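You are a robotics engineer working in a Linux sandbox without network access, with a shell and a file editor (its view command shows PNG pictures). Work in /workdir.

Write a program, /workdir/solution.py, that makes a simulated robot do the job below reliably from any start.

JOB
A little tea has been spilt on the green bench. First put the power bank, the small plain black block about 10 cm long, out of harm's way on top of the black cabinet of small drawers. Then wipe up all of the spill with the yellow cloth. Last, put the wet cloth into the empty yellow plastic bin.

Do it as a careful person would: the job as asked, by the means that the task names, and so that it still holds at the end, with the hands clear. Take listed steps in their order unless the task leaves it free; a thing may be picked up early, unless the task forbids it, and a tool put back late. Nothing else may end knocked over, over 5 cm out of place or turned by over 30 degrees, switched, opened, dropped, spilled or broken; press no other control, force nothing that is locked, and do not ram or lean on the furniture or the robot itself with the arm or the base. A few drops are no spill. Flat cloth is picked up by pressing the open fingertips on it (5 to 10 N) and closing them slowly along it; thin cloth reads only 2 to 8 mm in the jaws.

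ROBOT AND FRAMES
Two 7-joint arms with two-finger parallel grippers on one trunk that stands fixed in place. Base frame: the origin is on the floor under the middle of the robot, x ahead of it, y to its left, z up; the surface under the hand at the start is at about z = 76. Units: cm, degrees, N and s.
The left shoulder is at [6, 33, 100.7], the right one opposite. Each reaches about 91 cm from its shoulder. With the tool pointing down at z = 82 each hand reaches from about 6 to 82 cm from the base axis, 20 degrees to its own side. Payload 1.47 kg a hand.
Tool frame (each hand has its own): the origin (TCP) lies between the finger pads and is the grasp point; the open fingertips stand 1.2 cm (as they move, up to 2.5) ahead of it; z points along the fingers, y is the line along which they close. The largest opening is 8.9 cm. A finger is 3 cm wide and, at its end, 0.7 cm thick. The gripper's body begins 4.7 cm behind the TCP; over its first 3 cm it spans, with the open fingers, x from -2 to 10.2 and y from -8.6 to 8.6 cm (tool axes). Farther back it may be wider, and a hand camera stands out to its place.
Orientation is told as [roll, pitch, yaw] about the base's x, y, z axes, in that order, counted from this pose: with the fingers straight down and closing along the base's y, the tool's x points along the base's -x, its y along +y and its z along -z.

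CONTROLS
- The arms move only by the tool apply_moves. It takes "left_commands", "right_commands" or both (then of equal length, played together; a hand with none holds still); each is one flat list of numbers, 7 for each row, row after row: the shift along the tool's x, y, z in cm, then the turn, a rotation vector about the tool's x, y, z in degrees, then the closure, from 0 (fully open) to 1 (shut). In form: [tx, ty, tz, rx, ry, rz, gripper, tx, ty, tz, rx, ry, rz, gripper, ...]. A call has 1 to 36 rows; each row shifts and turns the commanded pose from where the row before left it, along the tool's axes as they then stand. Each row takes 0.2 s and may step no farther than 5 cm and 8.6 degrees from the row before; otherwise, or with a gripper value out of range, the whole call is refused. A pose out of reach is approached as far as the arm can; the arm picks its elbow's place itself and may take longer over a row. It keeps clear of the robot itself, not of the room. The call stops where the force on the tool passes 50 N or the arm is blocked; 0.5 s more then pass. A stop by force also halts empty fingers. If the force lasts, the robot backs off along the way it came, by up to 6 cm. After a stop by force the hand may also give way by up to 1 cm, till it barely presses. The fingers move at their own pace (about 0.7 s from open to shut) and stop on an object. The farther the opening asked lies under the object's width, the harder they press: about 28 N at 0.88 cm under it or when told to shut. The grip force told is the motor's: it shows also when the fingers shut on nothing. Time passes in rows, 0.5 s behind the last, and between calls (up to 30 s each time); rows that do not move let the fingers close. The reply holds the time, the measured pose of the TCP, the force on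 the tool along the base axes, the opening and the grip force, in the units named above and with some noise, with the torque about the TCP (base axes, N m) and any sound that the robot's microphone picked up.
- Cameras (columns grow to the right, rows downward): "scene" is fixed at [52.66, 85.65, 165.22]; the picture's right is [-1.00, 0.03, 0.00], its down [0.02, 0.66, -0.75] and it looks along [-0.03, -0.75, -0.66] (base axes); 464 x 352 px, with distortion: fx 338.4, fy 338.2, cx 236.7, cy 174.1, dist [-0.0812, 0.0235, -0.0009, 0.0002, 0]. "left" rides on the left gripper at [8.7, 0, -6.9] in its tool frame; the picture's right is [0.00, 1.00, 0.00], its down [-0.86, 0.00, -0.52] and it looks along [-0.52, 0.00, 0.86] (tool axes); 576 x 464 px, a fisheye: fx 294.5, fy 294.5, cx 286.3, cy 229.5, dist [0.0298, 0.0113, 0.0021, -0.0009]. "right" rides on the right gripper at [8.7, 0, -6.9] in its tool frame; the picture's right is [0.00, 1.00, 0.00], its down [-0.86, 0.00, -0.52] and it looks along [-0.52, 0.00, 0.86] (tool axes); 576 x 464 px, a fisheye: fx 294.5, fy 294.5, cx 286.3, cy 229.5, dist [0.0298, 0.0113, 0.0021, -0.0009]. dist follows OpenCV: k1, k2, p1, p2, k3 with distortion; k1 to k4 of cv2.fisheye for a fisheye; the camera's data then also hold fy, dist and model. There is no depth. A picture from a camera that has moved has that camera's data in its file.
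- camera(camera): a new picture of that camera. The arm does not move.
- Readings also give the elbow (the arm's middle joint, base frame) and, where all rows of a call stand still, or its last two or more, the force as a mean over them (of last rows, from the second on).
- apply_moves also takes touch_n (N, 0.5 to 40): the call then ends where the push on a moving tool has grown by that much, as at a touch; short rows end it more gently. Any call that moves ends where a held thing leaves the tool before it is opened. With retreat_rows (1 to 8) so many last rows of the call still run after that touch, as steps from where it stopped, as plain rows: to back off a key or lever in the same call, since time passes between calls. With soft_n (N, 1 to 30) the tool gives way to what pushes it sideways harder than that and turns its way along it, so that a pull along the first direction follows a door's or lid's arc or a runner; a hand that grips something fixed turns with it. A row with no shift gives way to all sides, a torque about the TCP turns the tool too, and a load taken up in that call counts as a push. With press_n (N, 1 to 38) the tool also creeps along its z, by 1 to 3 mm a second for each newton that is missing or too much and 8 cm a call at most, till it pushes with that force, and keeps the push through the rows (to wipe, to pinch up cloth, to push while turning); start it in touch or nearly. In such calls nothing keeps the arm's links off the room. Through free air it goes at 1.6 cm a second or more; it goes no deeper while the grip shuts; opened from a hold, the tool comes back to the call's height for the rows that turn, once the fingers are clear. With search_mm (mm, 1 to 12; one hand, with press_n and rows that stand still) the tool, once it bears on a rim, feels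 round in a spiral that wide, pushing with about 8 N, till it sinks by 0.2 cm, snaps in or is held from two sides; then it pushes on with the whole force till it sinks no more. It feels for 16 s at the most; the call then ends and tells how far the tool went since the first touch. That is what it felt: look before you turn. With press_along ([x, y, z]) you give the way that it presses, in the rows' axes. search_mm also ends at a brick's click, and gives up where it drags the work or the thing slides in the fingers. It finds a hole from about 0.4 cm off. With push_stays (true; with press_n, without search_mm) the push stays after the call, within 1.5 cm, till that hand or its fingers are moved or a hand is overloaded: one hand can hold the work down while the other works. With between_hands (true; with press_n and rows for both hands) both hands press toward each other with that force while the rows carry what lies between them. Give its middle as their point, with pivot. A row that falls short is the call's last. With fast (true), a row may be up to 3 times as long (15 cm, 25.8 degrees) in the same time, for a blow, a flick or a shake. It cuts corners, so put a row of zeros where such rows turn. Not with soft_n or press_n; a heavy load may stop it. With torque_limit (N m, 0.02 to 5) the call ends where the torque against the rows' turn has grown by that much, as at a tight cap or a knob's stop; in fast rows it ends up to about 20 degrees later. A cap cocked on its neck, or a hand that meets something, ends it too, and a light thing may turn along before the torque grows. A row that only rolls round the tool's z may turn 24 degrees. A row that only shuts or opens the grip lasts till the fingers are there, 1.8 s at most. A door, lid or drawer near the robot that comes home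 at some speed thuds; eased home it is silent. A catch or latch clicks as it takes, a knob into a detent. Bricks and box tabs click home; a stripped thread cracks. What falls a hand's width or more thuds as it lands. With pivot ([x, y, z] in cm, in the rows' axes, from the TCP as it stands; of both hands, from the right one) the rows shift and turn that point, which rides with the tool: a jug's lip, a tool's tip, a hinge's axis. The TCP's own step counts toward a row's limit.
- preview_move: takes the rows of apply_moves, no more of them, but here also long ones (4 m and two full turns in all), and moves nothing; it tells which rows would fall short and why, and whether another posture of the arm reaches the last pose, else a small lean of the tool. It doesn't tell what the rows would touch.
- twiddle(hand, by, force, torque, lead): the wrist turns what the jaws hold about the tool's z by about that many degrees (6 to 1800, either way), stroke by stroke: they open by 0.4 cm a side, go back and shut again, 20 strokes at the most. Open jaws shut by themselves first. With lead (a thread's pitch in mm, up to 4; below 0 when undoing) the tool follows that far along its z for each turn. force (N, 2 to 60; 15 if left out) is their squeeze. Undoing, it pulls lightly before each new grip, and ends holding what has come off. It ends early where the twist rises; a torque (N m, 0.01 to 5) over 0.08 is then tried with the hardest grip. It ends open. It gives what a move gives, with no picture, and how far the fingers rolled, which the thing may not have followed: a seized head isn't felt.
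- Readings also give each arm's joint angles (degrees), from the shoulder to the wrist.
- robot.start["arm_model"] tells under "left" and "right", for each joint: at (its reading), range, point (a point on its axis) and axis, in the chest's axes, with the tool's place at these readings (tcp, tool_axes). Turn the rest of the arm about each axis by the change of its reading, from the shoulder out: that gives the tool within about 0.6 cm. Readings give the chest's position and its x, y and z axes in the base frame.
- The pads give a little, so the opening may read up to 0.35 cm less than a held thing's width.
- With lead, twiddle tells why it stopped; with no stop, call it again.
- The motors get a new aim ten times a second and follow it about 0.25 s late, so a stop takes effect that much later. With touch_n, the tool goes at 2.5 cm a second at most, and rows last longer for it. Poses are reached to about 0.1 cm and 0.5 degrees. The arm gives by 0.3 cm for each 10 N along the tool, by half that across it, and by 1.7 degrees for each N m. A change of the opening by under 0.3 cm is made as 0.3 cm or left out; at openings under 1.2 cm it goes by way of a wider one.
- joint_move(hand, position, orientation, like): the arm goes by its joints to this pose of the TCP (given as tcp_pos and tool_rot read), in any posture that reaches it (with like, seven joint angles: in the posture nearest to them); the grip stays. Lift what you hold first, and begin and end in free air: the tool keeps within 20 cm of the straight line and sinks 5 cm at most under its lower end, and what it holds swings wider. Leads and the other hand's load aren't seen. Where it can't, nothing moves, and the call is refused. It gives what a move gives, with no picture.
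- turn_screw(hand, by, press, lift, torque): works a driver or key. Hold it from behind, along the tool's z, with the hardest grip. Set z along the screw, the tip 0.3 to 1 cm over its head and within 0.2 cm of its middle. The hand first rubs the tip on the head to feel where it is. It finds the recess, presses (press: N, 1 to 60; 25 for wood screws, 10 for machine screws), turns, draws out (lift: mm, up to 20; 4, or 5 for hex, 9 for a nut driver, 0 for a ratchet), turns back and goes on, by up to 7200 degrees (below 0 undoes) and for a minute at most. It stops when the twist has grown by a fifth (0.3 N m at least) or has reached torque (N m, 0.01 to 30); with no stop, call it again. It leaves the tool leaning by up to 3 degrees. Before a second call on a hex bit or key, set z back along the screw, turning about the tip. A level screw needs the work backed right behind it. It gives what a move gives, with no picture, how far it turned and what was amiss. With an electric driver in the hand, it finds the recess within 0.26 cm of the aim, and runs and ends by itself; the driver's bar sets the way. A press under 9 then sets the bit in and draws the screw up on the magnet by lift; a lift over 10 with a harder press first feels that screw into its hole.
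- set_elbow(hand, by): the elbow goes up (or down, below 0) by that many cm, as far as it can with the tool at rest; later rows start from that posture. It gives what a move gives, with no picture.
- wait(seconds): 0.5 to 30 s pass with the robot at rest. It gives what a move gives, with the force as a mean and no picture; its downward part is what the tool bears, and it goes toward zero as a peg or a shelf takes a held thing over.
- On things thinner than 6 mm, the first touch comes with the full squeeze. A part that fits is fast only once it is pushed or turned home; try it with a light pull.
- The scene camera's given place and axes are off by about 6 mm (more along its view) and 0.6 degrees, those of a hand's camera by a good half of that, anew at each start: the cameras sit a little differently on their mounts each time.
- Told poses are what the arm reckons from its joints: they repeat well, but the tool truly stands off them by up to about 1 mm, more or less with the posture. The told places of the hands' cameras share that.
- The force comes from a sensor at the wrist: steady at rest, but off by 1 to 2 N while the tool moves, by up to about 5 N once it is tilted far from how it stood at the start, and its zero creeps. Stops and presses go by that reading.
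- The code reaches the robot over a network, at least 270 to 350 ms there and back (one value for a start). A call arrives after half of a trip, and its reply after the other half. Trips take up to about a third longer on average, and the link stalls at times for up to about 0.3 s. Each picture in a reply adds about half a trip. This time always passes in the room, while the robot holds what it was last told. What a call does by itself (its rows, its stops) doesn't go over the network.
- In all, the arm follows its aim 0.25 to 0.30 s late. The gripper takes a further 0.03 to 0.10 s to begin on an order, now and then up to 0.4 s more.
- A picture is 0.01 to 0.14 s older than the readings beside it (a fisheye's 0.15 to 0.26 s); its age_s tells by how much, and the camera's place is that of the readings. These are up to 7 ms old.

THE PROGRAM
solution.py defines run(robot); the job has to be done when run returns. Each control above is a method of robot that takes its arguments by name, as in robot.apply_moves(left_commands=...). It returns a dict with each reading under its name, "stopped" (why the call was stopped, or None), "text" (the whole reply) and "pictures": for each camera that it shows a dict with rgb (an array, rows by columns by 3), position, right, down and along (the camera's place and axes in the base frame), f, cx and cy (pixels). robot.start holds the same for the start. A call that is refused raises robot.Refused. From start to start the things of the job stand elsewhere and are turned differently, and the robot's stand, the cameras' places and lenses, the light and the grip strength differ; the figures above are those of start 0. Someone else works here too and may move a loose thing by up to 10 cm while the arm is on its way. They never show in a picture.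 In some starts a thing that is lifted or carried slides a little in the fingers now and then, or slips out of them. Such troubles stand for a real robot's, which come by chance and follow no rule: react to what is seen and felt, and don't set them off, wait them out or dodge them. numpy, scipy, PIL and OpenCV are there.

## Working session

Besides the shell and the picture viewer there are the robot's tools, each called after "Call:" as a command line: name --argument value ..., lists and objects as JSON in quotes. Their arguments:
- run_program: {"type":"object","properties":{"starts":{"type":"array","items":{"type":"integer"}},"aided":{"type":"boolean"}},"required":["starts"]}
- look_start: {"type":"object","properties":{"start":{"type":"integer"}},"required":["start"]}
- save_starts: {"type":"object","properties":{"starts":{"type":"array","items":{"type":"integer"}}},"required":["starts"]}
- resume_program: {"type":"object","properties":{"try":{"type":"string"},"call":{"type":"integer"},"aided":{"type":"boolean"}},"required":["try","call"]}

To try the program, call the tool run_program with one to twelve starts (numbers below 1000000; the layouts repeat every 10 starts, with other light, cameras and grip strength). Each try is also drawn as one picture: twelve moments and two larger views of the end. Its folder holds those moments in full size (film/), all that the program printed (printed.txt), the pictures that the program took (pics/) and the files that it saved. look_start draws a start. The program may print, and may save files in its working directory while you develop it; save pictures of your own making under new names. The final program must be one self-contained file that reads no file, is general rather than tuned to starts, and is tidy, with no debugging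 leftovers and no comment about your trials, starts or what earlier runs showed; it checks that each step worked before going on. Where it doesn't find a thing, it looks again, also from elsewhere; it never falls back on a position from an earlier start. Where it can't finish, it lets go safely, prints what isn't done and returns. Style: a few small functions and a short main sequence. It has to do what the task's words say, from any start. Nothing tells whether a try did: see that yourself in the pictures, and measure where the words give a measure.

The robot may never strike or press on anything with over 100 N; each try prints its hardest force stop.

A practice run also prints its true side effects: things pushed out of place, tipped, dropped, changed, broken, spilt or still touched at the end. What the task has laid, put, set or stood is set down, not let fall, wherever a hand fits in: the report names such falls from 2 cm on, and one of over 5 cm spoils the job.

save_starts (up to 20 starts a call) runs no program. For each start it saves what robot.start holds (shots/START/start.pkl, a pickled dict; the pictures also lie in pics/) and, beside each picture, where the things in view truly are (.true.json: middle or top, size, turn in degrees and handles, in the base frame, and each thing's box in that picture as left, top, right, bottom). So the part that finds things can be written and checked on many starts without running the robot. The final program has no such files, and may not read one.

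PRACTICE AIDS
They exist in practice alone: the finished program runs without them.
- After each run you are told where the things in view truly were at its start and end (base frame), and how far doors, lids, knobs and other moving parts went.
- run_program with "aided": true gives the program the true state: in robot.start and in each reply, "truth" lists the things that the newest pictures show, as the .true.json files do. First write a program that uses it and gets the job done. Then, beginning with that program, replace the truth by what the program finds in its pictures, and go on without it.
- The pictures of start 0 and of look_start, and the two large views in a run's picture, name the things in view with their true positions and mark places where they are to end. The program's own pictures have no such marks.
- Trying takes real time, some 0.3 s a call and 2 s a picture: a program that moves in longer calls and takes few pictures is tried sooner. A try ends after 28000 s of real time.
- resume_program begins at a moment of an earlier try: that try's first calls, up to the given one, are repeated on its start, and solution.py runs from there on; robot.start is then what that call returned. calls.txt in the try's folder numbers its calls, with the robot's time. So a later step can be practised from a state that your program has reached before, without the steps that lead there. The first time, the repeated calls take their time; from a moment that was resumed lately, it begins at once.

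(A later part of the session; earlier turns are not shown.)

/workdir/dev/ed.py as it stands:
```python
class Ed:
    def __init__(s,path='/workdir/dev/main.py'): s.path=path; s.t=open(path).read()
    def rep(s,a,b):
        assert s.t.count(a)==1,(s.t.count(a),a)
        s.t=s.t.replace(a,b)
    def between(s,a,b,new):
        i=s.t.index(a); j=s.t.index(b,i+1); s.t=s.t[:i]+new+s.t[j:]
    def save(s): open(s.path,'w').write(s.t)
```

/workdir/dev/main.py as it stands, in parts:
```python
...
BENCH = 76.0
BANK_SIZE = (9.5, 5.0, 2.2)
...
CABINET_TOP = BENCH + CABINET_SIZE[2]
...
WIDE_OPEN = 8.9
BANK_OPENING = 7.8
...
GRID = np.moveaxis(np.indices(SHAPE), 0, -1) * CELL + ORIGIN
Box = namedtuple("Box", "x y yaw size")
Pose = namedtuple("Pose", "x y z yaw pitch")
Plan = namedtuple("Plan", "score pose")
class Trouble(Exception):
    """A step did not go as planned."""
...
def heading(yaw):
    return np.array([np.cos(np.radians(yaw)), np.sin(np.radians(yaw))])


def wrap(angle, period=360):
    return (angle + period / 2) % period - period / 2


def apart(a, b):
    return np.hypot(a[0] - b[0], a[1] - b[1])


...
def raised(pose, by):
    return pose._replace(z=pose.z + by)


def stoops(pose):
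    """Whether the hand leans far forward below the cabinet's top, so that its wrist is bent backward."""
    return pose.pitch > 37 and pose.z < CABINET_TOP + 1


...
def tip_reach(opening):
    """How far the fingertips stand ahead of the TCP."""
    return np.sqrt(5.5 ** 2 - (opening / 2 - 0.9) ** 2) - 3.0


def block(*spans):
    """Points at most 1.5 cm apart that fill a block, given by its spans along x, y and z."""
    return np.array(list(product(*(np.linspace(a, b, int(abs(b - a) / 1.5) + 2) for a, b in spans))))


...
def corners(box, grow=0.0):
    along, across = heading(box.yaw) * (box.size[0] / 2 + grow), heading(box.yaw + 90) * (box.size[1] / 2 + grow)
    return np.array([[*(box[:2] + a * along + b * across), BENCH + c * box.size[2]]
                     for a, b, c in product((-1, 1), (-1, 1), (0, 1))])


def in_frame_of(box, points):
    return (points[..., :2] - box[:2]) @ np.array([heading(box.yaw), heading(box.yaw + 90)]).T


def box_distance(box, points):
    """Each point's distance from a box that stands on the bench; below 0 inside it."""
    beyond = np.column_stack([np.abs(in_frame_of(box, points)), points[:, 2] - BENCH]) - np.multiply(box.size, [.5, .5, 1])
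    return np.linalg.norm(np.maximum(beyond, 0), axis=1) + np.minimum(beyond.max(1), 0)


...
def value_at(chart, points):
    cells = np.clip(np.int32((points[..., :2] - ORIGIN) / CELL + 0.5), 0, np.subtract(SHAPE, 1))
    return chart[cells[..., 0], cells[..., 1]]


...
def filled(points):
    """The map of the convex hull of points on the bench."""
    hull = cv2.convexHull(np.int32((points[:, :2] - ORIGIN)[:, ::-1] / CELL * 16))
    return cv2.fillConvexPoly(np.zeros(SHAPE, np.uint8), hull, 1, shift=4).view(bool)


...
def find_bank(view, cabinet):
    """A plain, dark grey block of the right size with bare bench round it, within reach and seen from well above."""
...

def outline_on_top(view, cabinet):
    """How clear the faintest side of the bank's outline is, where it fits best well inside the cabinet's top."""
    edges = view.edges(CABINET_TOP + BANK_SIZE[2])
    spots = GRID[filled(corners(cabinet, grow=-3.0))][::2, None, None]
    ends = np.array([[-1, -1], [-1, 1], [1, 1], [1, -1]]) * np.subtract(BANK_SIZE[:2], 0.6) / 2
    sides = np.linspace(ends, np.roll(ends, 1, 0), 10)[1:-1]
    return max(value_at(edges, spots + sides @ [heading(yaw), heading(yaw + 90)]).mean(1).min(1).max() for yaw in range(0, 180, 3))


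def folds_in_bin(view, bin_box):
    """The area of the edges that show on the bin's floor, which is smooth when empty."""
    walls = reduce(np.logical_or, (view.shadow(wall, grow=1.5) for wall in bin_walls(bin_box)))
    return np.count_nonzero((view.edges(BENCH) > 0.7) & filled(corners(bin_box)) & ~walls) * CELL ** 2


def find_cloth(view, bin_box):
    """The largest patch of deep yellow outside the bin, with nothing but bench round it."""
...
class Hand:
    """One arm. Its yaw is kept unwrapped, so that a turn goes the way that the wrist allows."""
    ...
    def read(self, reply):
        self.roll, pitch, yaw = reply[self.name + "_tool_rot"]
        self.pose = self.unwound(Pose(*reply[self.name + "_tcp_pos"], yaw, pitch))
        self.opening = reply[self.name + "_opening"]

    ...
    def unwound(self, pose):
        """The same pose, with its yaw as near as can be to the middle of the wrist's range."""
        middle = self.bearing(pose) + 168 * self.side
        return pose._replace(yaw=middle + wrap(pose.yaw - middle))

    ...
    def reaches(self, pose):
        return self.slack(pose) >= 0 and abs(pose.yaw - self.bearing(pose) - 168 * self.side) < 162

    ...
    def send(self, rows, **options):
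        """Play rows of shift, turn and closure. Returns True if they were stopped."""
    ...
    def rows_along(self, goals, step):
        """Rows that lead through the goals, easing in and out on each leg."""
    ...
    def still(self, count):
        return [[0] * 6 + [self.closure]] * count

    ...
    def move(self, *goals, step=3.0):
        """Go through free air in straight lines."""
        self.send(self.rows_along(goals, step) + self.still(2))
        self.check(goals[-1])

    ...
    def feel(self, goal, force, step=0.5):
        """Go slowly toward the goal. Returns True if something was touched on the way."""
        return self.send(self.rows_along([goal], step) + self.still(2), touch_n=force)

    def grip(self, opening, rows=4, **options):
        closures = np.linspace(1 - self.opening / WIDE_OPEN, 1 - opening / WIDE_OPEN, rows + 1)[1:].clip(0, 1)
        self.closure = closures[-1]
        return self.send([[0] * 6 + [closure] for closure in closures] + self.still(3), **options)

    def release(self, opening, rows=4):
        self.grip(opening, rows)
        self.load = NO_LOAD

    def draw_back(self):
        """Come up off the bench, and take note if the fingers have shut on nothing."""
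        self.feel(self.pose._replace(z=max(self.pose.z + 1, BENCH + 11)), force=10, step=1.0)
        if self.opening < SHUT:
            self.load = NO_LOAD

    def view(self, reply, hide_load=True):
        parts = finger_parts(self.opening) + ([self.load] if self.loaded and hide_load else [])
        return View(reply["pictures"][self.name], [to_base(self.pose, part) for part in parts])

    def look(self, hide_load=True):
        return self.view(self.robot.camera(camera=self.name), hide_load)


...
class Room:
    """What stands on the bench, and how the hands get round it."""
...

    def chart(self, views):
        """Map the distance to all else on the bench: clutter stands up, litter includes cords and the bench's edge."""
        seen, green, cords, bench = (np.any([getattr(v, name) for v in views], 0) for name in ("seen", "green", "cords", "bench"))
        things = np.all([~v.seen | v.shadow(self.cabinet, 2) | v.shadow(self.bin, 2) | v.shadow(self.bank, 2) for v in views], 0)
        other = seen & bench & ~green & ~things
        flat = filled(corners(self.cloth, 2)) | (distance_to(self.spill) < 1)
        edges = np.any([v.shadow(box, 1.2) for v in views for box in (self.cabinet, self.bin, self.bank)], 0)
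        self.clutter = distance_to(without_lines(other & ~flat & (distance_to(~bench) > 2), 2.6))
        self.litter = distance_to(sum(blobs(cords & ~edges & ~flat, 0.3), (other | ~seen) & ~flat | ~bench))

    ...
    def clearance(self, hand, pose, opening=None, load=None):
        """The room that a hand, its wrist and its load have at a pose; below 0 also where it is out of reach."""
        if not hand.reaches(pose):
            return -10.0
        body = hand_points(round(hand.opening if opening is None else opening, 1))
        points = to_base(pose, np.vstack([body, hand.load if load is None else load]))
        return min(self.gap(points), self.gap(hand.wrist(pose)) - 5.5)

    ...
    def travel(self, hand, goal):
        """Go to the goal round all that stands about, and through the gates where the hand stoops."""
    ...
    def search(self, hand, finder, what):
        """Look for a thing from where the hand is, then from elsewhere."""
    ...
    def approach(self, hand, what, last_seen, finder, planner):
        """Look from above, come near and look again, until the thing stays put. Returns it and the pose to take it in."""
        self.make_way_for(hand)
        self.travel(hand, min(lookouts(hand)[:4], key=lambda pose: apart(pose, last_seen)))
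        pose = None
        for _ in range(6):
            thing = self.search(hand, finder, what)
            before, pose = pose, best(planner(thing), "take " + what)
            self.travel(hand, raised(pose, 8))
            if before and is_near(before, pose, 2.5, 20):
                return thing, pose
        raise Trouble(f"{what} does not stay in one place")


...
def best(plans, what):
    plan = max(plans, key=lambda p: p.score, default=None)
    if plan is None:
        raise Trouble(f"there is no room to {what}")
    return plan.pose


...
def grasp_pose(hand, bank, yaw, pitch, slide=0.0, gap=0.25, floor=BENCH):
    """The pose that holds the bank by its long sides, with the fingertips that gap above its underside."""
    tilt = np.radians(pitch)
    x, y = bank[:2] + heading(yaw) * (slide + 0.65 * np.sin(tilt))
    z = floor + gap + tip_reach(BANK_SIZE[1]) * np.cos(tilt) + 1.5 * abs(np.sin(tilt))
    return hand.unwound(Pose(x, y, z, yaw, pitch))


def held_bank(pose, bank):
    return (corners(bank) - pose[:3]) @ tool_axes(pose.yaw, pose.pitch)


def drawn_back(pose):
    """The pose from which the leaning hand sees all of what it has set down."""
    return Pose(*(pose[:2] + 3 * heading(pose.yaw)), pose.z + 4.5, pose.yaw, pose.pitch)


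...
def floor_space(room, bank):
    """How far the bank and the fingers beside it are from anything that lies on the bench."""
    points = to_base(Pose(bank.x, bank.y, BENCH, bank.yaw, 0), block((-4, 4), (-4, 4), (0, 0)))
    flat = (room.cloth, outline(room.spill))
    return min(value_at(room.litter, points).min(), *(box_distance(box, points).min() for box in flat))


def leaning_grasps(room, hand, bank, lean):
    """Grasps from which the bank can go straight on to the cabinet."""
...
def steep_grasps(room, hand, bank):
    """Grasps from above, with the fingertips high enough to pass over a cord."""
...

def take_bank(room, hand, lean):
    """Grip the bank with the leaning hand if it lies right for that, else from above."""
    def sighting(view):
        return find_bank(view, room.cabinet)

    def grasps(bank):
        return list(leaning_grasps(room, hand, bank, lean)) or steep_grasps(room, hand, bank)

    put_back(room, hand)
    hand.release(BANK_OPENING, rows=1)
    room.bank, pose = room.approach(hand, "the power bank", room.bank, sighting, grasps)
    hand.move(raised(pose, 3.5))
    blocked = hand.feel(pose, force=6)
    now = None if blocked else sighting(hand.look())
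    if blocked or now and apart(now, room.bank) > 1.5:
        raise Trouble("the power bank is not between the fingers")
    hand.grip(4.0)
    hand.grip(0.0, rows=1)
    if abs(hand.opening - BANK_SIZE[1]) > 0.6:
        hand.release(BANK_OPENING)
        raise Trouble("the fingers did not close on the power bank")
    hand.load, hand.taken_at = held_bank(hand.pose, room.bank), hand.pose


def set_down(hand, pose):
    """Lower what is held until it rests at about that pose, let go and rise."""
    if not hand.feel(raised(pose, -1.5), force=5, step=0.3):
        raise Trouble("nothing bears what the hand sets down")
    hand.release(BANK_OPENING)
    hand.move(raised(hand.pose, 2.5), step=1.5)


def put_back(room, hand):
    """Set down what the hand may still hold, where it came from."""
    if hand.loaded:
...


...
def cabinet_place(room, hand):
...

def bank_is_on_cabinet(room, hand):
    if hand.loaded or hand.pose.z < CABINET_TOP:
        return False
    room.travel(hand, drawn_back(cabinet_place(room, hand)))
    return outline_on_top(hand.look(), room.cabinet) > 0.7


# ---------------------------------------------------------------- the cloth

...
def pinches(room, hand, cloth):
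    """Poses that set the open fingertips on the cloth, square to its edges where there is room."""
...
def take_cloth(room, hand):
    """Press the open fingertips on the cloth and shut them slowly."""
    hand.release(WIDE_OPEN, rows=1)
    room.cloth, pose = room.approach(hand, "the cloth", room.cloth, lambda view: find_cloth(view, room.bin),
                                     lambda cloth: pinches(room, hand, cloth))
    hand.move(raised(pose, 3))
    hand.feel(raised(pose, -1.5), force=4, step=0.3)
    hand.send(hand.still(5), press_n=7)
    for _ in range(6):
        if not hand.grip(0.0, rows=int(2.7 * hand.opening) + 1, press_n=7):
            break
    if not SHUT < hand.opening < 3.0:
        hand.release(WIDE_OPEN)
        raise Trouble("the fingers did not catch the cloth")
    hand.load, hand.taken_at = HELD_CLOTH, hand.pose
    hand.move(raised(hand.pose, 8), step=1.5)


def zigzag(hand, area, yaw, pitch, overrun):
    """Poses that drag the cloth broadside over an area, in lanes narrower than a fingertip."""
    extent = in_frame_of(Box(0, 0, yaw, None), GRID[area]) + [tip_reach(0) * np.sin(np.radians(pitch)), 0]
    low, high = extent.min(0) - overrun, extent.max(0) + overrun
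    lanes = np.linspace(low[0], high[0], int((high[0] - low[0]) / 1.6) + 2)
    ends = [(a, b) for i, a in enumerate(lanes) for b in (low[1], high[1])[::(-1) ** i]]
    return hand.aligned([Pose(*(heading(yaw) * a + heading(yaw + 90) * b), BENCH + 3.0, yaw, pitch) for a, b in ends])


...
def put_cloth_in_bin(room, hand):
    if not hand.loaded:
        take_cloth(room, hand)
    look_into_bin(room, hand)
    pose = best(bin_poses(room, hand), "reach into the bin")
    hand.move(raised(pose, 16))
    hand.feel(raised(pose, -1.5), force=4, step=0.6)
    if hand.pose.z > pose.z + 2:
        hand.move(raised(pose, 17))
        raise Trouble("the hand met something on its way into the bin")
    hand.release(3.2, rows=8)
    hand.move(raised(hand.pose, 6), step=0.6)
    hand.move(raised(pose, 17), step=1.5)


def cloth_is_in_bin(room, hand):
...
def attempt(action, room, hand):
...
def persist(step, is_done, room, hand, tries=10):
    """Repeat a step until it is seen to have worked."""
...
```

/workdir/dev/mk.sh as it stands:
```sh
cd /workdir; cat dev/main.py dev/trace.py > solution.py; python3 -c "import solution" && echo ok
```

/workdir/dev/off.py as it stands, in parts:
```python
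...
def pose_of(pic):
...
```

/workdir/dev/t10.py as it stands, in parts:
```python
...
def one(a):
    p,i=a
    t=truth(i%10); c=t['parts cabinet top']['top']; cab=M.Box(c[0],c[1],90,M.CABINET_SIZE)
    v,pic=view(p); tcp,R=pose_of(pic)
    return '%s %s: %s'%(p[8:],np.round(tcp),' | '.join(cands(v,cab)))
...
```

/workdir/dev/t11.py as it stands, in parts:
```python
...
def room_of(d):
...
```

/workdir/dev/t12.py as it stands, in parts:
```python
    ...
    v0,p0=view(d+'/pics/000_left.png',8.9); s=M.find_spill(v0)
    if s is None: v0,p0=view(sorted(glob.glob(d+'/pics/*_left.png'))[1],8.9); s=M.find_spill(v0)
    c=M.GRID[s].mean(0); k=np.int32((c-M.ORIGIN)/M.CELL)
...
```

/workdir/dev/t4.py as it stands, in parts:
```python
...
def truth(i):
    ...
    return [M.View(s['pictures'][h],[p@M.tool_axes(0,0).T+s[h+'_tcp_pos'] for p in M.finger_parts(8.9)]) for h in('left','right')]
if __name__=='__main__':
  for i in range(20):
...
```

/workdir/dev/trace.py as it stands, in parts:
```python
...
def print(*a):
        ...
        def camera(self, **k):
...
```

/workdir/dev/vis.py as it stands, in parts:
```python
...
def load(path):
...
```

View /tmp/m.png

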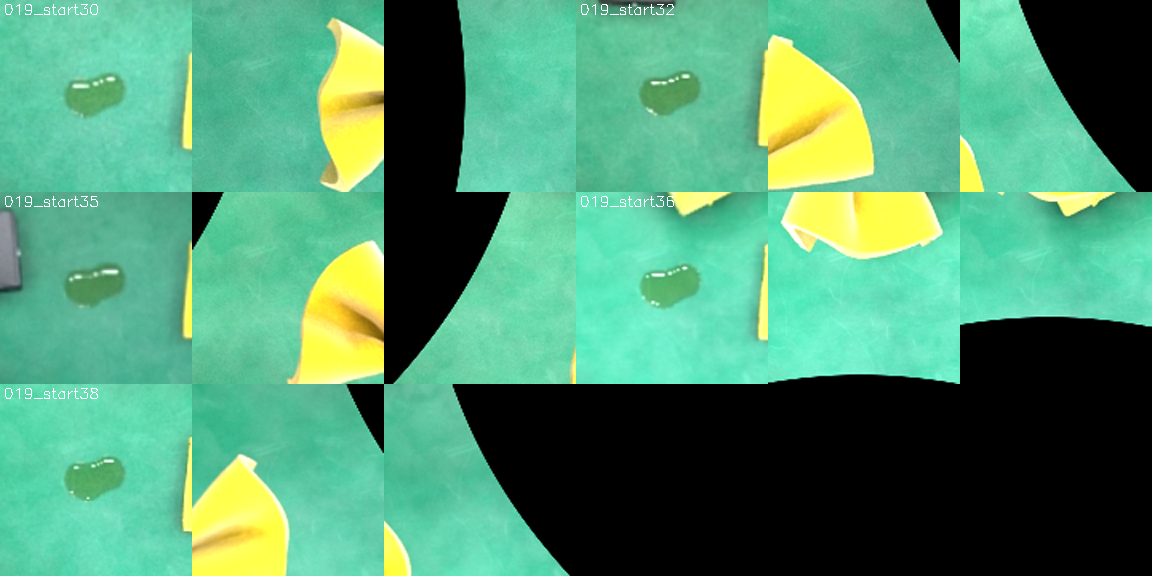

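```bash
cd /workdir/dev; cp main.py main_v3.py; cat > e21.py <<'E'
from ed import Ed
e=Ed()
e.rep('''def stoops(pose):''','''def shifted(place, by):
    return place._replace(x=place.x + by[0], y=place.y + by[1])


def stoops(pose):''')
e.between('def outline_on_top(view, cabinet):','def folds_in_bin','''def find_bank_on_top(view, cabinet):
    """The bank on the cabinet. The two are of one colour, so it is known by an outline that is clear on all four sides."""
    edges = view.edges(CABINET_TOP + BANK_SIZE[2])
    spots = GRID[filled(corners(cabinet))][::2]
    ends = np.array([[-1, -1], [-1, 1], [1, 1], [1, -1]]) * np.subtract(BANK_SIZE[:2], 0.6) / 2
    sides = np.linspace(ends, np.roll(ends, 1, 0), 10)[1:-1]
    fits = []
    for yaw in range(0, 180, 3):
        clarity = value_at(edges, spots[:, None, None] + sides @ [heading(yaw), heading(yaw + 90)]).mean(1).min(1)
        fits.append((clarity.max(), Box(*spots[clarity.argmax()], yaw, BANK_SIZE)))
    clarity, box = max(fits)
    return box if clarity > 0.7 else None


''')
e.rep('''def block(*spans):''','''def touching(spot, level, yaw, pitch):
    """The pose that sets the shut fingertips on a spot at that height."""
    tilt = np.radians(pitch)
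    x, y = spot + heading(yaw) * tip_reach(0) * np.sin(tilt)
    return Pose(x, y, level + tip_reach(0) * np.cos(tilt) + 1.5 * abs(np.sin(tilt)), yaw, pitch)


def block(*spans):''')
e.rep('''    extent = in_frame_of(Box(0, 0, yaw, None), GRID[area]) + [tip_reach(0) * np.sin(np.radians(pitch)), 0]
''','''    extent = in_frame_of(Box(0, 0, yaw, None), GRID[area])
''')
e.rep('''[Pose(*(heading(yaw) * a + heading(yaw + 90) * b), BENCH + 3.0, yaw, pitch) for a, b in ends]''',
      '''[touching(heading(yaw) * a + heading(yaw + 90) * b, BENCH + 0.5, yaw, pitch) for a, b in ends]''')
e.between('def take_bank(room, hand, lean):','def set_down','''def way_out(room, bank):
    """The shift that brings the bank farthest into the open."""
    def space(shift):
        return min(room.gap(corners(shifted(bank, shift))), floor_space(room, shifted(bank, shift)) + 4)

    return max((7 * heading(yaw) for yaw in range(0, 360, 15)), key=lambda shift: space(shift) + space(shift / 2))


def drags(room, hand, bank):
    """Poses from which the shut fingertips can drag the bank out by its top."""
    shift = way_out(room, bank)
    for yaw, pitch, off in product(range(0, 360, 15), (0, -15, 15, -30, 30), (0, 0.2)):
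        pose = hand.unwound(touching(bank[:2] + shift * off, BENCH + BANK_SIZE[2], yaw, pitch))
        gap = min(room.clearance(hand, p) for p in (pose, raised(pose, 8), shifted(pose, shift)))
        if gap > 0.3:
            yield Plan(min(gap, 2.5) - abs(pitch) / 30 - 3 * off, pose)


def drag_bank_out(room, hand):
    hand.grip(0.0, rows=1)
    pose = room.approach(hand, "the power bank", room.bank, room.sight_bank, lambda bank: drags(room, hand, bank))
    hand.move(raised(pose, 3))
    hand.feel(raised(pose, -1.0), force=4, step=0.3)
    hand.send(hand.still(4), press_n=10)
    shift = way_out(room, room.bank)
    hand.send(hand.rows_along([shifted(hand.pose, shift)], step=0.6), press_n=10)
    room.bank = shifted(room.bank, shift)
    hand.draw_back()


def grip_bank(hand, bank):
    hand.grip(4.0)
    hand.grip(0.0, rows=1)
    if abs(hand.opening - BANK_SIZE[1]) > 0.6:
        hand.release(BANK_OPENING)
        raise Trouble("the fingers did not close on the power bank")
    hand.load, hand.taken_at = held_bank(hand.pose, bank), hand.pose


def take_bank(room, hand, lean):
    """Grip the bank with the leaning hand if it lies right for that, else from above."""
    def grasps(bank):
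        return list(leaning_grasps(room, hand, bank, lean)) or list(steep_grasps(room, hand, bank))

    put_back(room, hand)
    if not grasps(room.bank):
        drag_bank_out(room, hand)
    hand.release(BANK_OPENING, rows=1)
    pose = room.approach(hand, "the power bank", room.bank, room.sight_bank, grasps)
    hand.move(raised(pose, 3.5))
    blocked = hand.feel(pose, force=6)
    now = None if blocked else find_bank(hand.look(), room.cabinet)
    if blocked or now and apart(now, room.bank) > 1.5:
        raise Trouble("the power bank is not between the fingers")
    grip_bank(hand, room.bank)


''')
e.between('def bank_is_on_cabinet(room, hand):','# ---------------------------------------------------------------- the cloth','''def move_bank_inward(room, hand, bank, place):
    """Take the bank where it juts out over the cabinet's edge, and set it down at its place."""
    yaw = place.yaw + wrap(bank.yaw - place.yaw, 180)
    pose = grasp_pose(hand, bank, yaw, place.pitch, gap=0.5, floor=CABINET_TOP)
    if abs(yaw - place.yaw) < 30 and hand.reaches(raised(pose, 4)):
        hand.release(BANK_OPENING, rows=1)
        hand.move(raised(pose, 4))
        if not hand.feel(pose, force=4):
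            grip_bank(hand, bank)
            hand.move(raised(pose, 1.2), raised(place, 1.5), step=1.0)
            set_down(hand, place)


def bank_on_top(room, hand):
    room.travel(hand, drawn_back(cabinet_place(room, hand)))
    return find_bank_on_top(hand.look(), room.cabinet)


def bank_is_on_cabinet(room, hand):
    bank = None if hand.loaded or hand.pose.z < CABINET_TOP else bank_on_top(room, hand)
    if bank and box_distance(room.cabinet, corners(bank)).max() > 0.8:
        move_bank_inward(room, hand, bank, cabinet_place(room, hand))
        bank = bank_on_top(room, hand)
    return bank is not None


''')
e.rep('''    def chart(self, views):''','''    def sight_bank(self, view):
        bank = find_bank(view, self.cabinet)
        self.bank = bank or self.bank
        return bank

    def chart(self, views):''')
e.rep('''until the thing stays put. Returns it and the pose to take it in."""''','''until the thing stays put. Returns the pose to take it in."""''')
e.rep('''            thing = self.search(hand, finder, what)
            before, pose = pose, best(planner(thing), "take " + what)
''','''            before, pose = pose, best(planner(self.search(hand, finder, what)), "take " + what)
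''')
e.rep('''                return thing, pose
''','''                return pose
''')
e.rep('''    room.cloth, pose = room.approach(hand, "the cloth", room.cloth, lambda view: find_cloth(view, room.bin),
                                     lambda cloth: pinches(room, hand, cloth))
''','''    pose = room.approach(hand, "the cloth", room.cloth, lambda view: find_cloth(view, room.bin), lambda cloth: pinches(room, hand, cloth))
''')
e.rep('''    hand.move(raised(pose, 17), step=1.5)
''','''    hand.move(raised(pose, 17), step=1.5)
    hand.release(WIDE_OPEN)
''')
e.save()
e=Ed('/workdir/dev/trace.py'); e.rep('outline_on_top','find_bank_on_top way_out'); e.save()
E
python3 e21.py; sh mk.sh
cat > t13.py <<'E'
from t4 import *
import glob,re
from multiprocessing import Pool
from main import *
def clarity(view,cabinet):
    edges = view.edges(CABINET_TOP + BANK_SIZE[2])
    spots = GRID[filled(corners(cabinet))][::2]
    ends = np.array([[-1, -1], [-1, 1], [1, 1], [1, -1]]) * np.subtract(BANK_SIZE[:2], 0.6) / 2
    sides = np.linspace(ends, np.roll(ends, 1, 0), 10)[1:-1]
    fits = []
    for yaw in range(0, 180, 3):
        c = value_at(edges, spots[:, None, None] + sides @ [heading(yaw), heading(yaw + 90)]).mean(1).min(1)
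        fits.append((c.max(), Box(*spots[c.argmax()], yaw, BANK_SIZE)))
    return max(fits)
def one(a):
    p,i=a
    c=truth(i%10)['parts cabinet top']['top']; cab=M.Box(c[0],c[1],90,M.CABINET_SIZE)
    v,pic=view(p); tcp,R=pose_of(pic); t0=time.time(); s,b=clarity(v,cab)
    return '%s %s: %.2f %s %.1fs'%(p[8:],np.round(tcp),s,np.round(b[:3],1),time.time()-t0)
if __name__=='__main__':
    jobs=[]
    for d in sorted(glob.glob('../runs/01[2389]_start*')):
        i=int(d.split('start')[1]); n=0
        for p in sorted(glob.glob(d+'/pics/*_left.png')):
            t,_=pose_of(load(p))
            if t[0]>75 and t[2]>112 and n<3: jobs.append((p,i)); n+=1
    for r in Pool(2).imap(one,jobs): print(r)
E
python3 t13.py
```

```text
ok
012_start5/pics/084_left.png [ 85.  12. 113.]: 0.48 [95.8 20.8 99. ] 0.4s
012_start5/pics/091_left.png [ 85.  12. 113.]: 0.92 [ 88.6  11.6 165. ] 0.4s
012_start7/pics/058_left.png [ 83.   7. 113.]: 0.48 [ 85.6   5.8 123. ] 0.4s
012_start7/pics/066_left.png [ 83.   7. 113.]: 0.98 [ 87.    5.6 165. ] 0.4s
013_start13/pics/204_left.png [ 80.  -2. 113.]: 0.98 [ 83.2  -2.8 165. ] 0.4s
018_start20/pics/057_left.png [ 79.   4. 113.]: 0.96 [ 83.   3. 165.] 0.5s
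018_start22/pics/065_left.png [ 80.   0. 113.]: 0.57 [ 89.2  17.4 171. ] 0.4s
018_start22/pics/073_left.png [ 80.   0. 113.]: 0.57 [ 89.4  17.2 168. ] 0.4s
018_start22/pics/081_left.png [ 80.  -0. 113.]: 0.57 [ 89.2  17.4 168. ] 0.4s
018_start24/pics/072_left.png [ 80.  -1. 113.]: 0.98 [ 83.8  -1.4 165. ] 0.5s
018_start25/pics/056_left.png [ 85.  13. 113.]: 1.00 [ 88.6  12.  165. ] 0.4s
018_start26/pics/056_left.png [ 79.  -2. 113.]: 0.92 [ 82.6  -2.6 162. ] 0.4s
018_start28/pics/012_left.png [ 80.  -1. 113.]: 0.54 [ 85.6 -21.4 171. ] 0.4s
018_start28/pics/020_left.png [ 80.  -1. 113.]: 0.56 [ 89.4  17.2 168. ] 0.4s
018_start28/pics/028_left.png [ 80.  -1. 113.]: 0.54 [ 89.2  17.4 174. ] 0.4s
018_start29/pics/058_left.png [ 80.   5. 113.]: 1.00 [ 83.4   3.8 165. ] 0.4s
019_start30/pics/056_left.png [ 79.   5. 113.]: 0.98 [ 82.8   4.  165. ] 0.4s
019_start32/pics/057_left.png [ 79.  -1. 113.]: 1.00 [ 82.6  -2.  165. ] 0.4s
019_start35/pics/053_left.png [ 85.  13. 113.]: 0.45 [ 87.2  13.4 168. ] 0.4s
019_start35/pics/103_left.png [ 85.  13. 113.]: 0.77 [ 88.8  13.  171. ] 0.5s
019_start36/pics/056_left.png [ 79.  -2. 113.]: 0.99 [ 82.8  -2.8 165. ] 0.4s
019_start38/pics/056_left.png [ 79.  -1. 113.]: 1.00 [ 82.8  -2.2 165. ] 0.4s
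```

```bash
cd /workdir/dev; sed -i 's/spots = GRID\[filled(corners(cabinet))\]\[::2\]/spots = GRID[filled(corners(cabinet._replace(size=np.subtract(CABINET_SIZE, [6, 0, 0]))))]/' t13.py main.py; python3 t13.py | awk '{print $1, $(NF-5),$(NF-4),$(NF-3),$(NF-2),$(NF-1),$NF}' | cut -c1-100
```

```text
012_start5/pics/084_left.png 0.46 [88.8 11. 51. ] 0.9s
012_start5/pics/091_left.png [ 88.8 11.6 171. ] 0.9s
012_start7/pics/058_left.png [ 85.6 5.8 123. ] 0.9s
012_start7/pics/066_left.png [ 86.8 5.6 165. ] 0.9s
013_start13/pics/204_left.png [ 83.2 -3. 162. ] 0.9s
018_start20/pics/057_left.png 0.96 [ 83. 3. 165.] 0.8s
018_start22/pics/065_left.png 0.45 [86.4 14.4 57. ] 0.9s
018_start22/pics/073_left.png 0.45 [90.6 13. 69. ] 0.9s
018_start22/pics/081_left.png 0.43 [90.6 13.2 72. ] 0.9s
018_start24/pics/072_left.png [ 83.8 -1.4 165. ] 0.9s
018_start25/pics/056_left.png [ 88.6 12. 165. ] 0.8s
018_start26/pics/056_left.png [ 82.6 -2.6 162. ] 0.9s
018_start28/pics/012_left.png 0.45 [90. 13.6 60. ] 0.8s
018_start28/pics/020_left.png [ 86. 13.8 177. ] 0.8s
018_start28/pics/028_left.png [ 86. 13.6 174. ] 0.8s
018_start29/pics/058_left.png [ 83.4 3.8 165. ] 0.8s
019_start30/pics/056_left.png [ 82.6 4. 168. ] 0.9s
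019_start32/pics/057_left.png [ 82.6 -2. 165. ] 0.8s
019_start35/pics/053_left.png [ 87.4 13.4 168. ] 0.8s
019_start35/pics/103_left.png [ 88.8 12.8 168. ] 0.9s
019_start36/pics/056_left.png [ 82.8 -3. 165. ] 0.8s
019_start38/pics/056_left.png [ 82.8 -2.2 165. ] 0.9s
```

```bash
cd /workdir/dev; python3 t13.py | sed 's/.*\]: //' | cut -d' ' -f1 | tr '\n' ' '; echo; grep -n " J \|o 5.0" ../runs/019_start30/trace.txt | cut -c1-120 | tail -12
cat > mkroom.py <<'E'
from t11 import *
import sys
r=room_of('../runs/'+sys.argv[1]); d={k:(tuple(v) if isinstance(v,Box) else v) for k,v in vars(r).items() if k!='hands'}
pickle.dump(d,open('/workdir/dev/room.pkl','wb'))
E
python3 mkroom.py 019_start30
cat > scen.py <<'E'


def load_room(robot):
    import pickle
    hands = [Hand(robot, "left"), Hand(robot, "right")]
    room = Room(hands)
    for k, v in pickle.load(open('/workdir/dev/room.pkl', 'rb')).items():
        setattr(room, k, Box(*v) if isinstance(v, tuple) else v)
    return room, hands


def run(robot):
    room, hands = load_room(robot)
    hand = hands[0]
    hand.closure = 1.0
    place = cabinet_place(room, hand)
    room.bank = room.bank._replace(x=62, y=25)
    SCENARIO
    robot.camera(camera="scene")
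    if not attempt(bank_is_on_cabinet, room, hand):
        persist(put_bank_away, bank_is_on_cabinet, room, hand, tries=4)
    print("The scenario is over")
E
cat > mks.sh <<'E'
cd /workdir; python3 - "$1" <<'P'
import sys
s=open('dev/main.py').read()+open('dev/scen.py').read().replace('SCENARIO',sys.argv[1].replace('; ','\n    '))+open('dev/trace.py').read()
open('solution.py','w').write(s)
P
python3 -c "import solution" && echo ok
E
sh mks.sh 'hand.move(raised(place, 3.5)._replace(x=place.x - 5.5, y=place.y + 1.5)); hand.move(raised(hand.pose, -2.5)); hand.release(BANK_OPENING); hand.move(raised(hand.pose, 3))'
```

```text
0.46 0.94 0.48 1.00 1.00 0.96 0.45 0.45 0.43 0.98 1.00 0.92 0.45 0.44 0.44 1.00 1.00 1.00 0.49 0.93 1.00 1.00 
39:15 t40 l n6  [53.99, 35.51, 83.99] [0.1, 0.1, 105.5] o 5.0 F [0.0, -0.1, -1.6] j [15, 12, -18, 124, 6, 43, -81]  
40:16 t44 l n16  [62.06, 33.98, 83.99] [-0.4, 0.4, -178.9] o 5.0 F [-0.2, 0.0, -1.7] j [23, 28, -28, 105, 16, 50, -10]  
41:17 t45 l n4  [61.98, 34.04, 80.47] [0.0, 0.0, -178.9] o 5.0 F [0.0, -0.1, -1.8] j [22, 31, -26, 105, 18, 46, -12]  
42:18 t48 l n13 {'touch_n': 5} [62.0, 34.04, 78.96] [0.0, 0.0, -178.9] o 5.0 F [-0.3, -0.1, -1.4] j [21, 33, -25, 106, 1
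54:26 t65 l J [57.98, 34.34, 113.5] [0.0, 34.9, -178.7] o 7.8 F [0.4, -0.3, -0.4] j [-1, -16, 0, 121, 0, 40, 0]  
55:27 t67 l J [61.78, 34.43, 86.82] [0.1, 51.8, 180.0] o 7.8 F [0.1, -1.0, -0.2] j [-5, 18, 2, 144, -3, -35, 0]  
65:33 t77 l n7  [61.36, 34.26, 78.87] [0.1, 51.9, 179.9] o 5.0 F [0.2, -1.0, 0.4] j [-2, 34, 0, 141, -2, -47, 0]  
66:34 t79 l n4  [61.36, 34.26, 78.87] [0.1, 51.9, 179.9] o 5.0 F [0.3, -1.1, -0.4] j [-2, 34, 0, 141, -2, -47, 0]  
67:35 t81 l n6  [61.35, 34.32, 83.84] [0.0, 51.8, 179.9] o 5.0 F [-0.3, -0.4, -2.5] j [-3, 24, 0, 144, -3, -40, 0]  
68:36 t84 l J [57.99, 34.3, 113.53] [-0.1, 34.9, -178.6] o 5.0 F [0.0, -0.2, -1.8] j [0, -16, -1, 121, 0, 40, 0]  
69:37 t87 l n15  [82.11, 3.75, 112.36] [0.0, 52.2, 165.1] o 5.0 F [0.2, -0.2, -2.4] j [16, 38, 8, 61, -20, 28, 18]  
70:38 t91 l n19 {'touch_n': 5} [82.11, 3.82, 108.84] [0.1, 52.1, 165.7] o 5.0 F [0.4, -0.8, -0.7] j [17, 39, 6, 66, -21,
ok
```

Call:
resume_program --try "019_start30" --call 36

```text
start 30: the program crashed; ended at 297 s after 90 calls; force stops 0; side effects: none; picture: runs/021_start30/film.png
truly, at the start (base frame, cm): power bank middle [53.7, 35.0, 77.1], turned 107.0 degrees; parts cabinet top top [83.5, 3.0, 106.0], turned -90.0 degrees; microfibre cloth middle [34.4, 2.7, 76.3], its own corners [[28.5, 9.0, 76.5], [28.4, -2.6, 76.5], [39.9, -3.5, 76.3], [40.1, 8.2, 76.3]], 100% lying open; parts bin middle [60.7, -2.5, 82.2], turned 38.0 degrees
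truly, at the end (base frame, cm): power bank middle [77.9, 5.2, 107.1], turned 166.0 degrees; parts cabinet top top [83.5, 3.0, 106.0], turned -90.0 degrees; microfibre cloth middle [34.4, 2.7, 76.3], its own corners [[28.5, 9.0, 76.5], [28.4, -2.6, 76.5], [39.9, -3.5, 76.3], [40.1, 8.2, 76.3]], 100% lying open; parts bin middle [60.7, -2.5, 82.2], turned 38.0 degrees; top second parts cabinet drawer middle [83.0, 7.8, 100.8], slid to 0.0 (shut 0.0, open 12.5); top third parts cabinet drawer middle [83.0, -1.9, 100.8], slid to 0.0 (shut 0.0, open 12.5); top left parts cabinet drawer middle [83.0, 17.5, 100.8], slid to 0.0 (shut 0.0, open 12.5); top right parts cabinet drawer middle [83.0, -11.6, 100.8], slid to 0.0 (shut 0.0, open 12.5); third right parts cabinet drawer middle [83.0, -11.6, 86.2], slid to 0.0 (shut 0.0, open 12.5); bottom third parts cabinet drawer middle [83.0, -1.9, 78.9], slid to 0.0 (shut 0.0, open 12.5); bottom right parts cabinet drawer middle [83.0, -11.6, 78.9], slid to 0.0 (shut 0.0, open 12.5)
truly, parts that move: top left parts cabinet drawer slides from 0 (shut) to 125 (open) mm: 0 at the start, 0 to 0 on the way, 0 at the end; top second parts cabinet drawer slides from 0 (shut) to 125 (open) mm: 0 at the start, 0 to 0 on the way, 0 at the end; second left parts cabinet drawer slides from 0 (shut) to 125 (open) mm: 0 at the start, 0 to 0 on the way, 0 at the end; top third parts cabinet drawer slides from 0 (shut) to 125 (open) mm: 0 at the start, 0 to 0 on the way, 0 at the end; second second parts cabinet drawer slides from 0 (shut) to 125 (open) mm: 0 at the start, 0 to 0 on the way, 0 at the end; third left parts cabinet drawer slides from 0 (shut) to 125 (open) mm: 0 at the start, 0 to 0 on the way, 0 at the end; bottom left parts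 cabinet drawer slides from 0 (shut) to 125 (open) mm: 0 at the start, 0 to 0 on the way, 0 at the end; bottom second parts cabinet drawer slides from 0 (shut) to 125 (open) mm: 0 at the start, 0 to 0 on the way, 0 at the end
trouble: the power bank is nowhere to be seen
trouble: the power bank is nowhere to be seen
trouble: the power bank is nowhere to be seen
trouble: the power bank is nowhere to be seen
Traceback (most recent call last):
  File "solution.py", line 1109, in run
    _run(Proxy())
    ~~~~^^^^^^^^^
  File "solution.py", line 1060, in run
    persist(put_bank_away, bank_is_on_cabinet, room, hand, tries=4)
    ~~~~~~~^^^^^^^^^^^^^^^^^^^^^^^^^^^^^^^^^^^^^^^^^^^^^^^^^^^^^^^^
  File "solution.py", line 1014, in persist
    raise Trouble(f"{tries} tries were not enough")
<run_path>.Trouble: 4 tries were not enough
```

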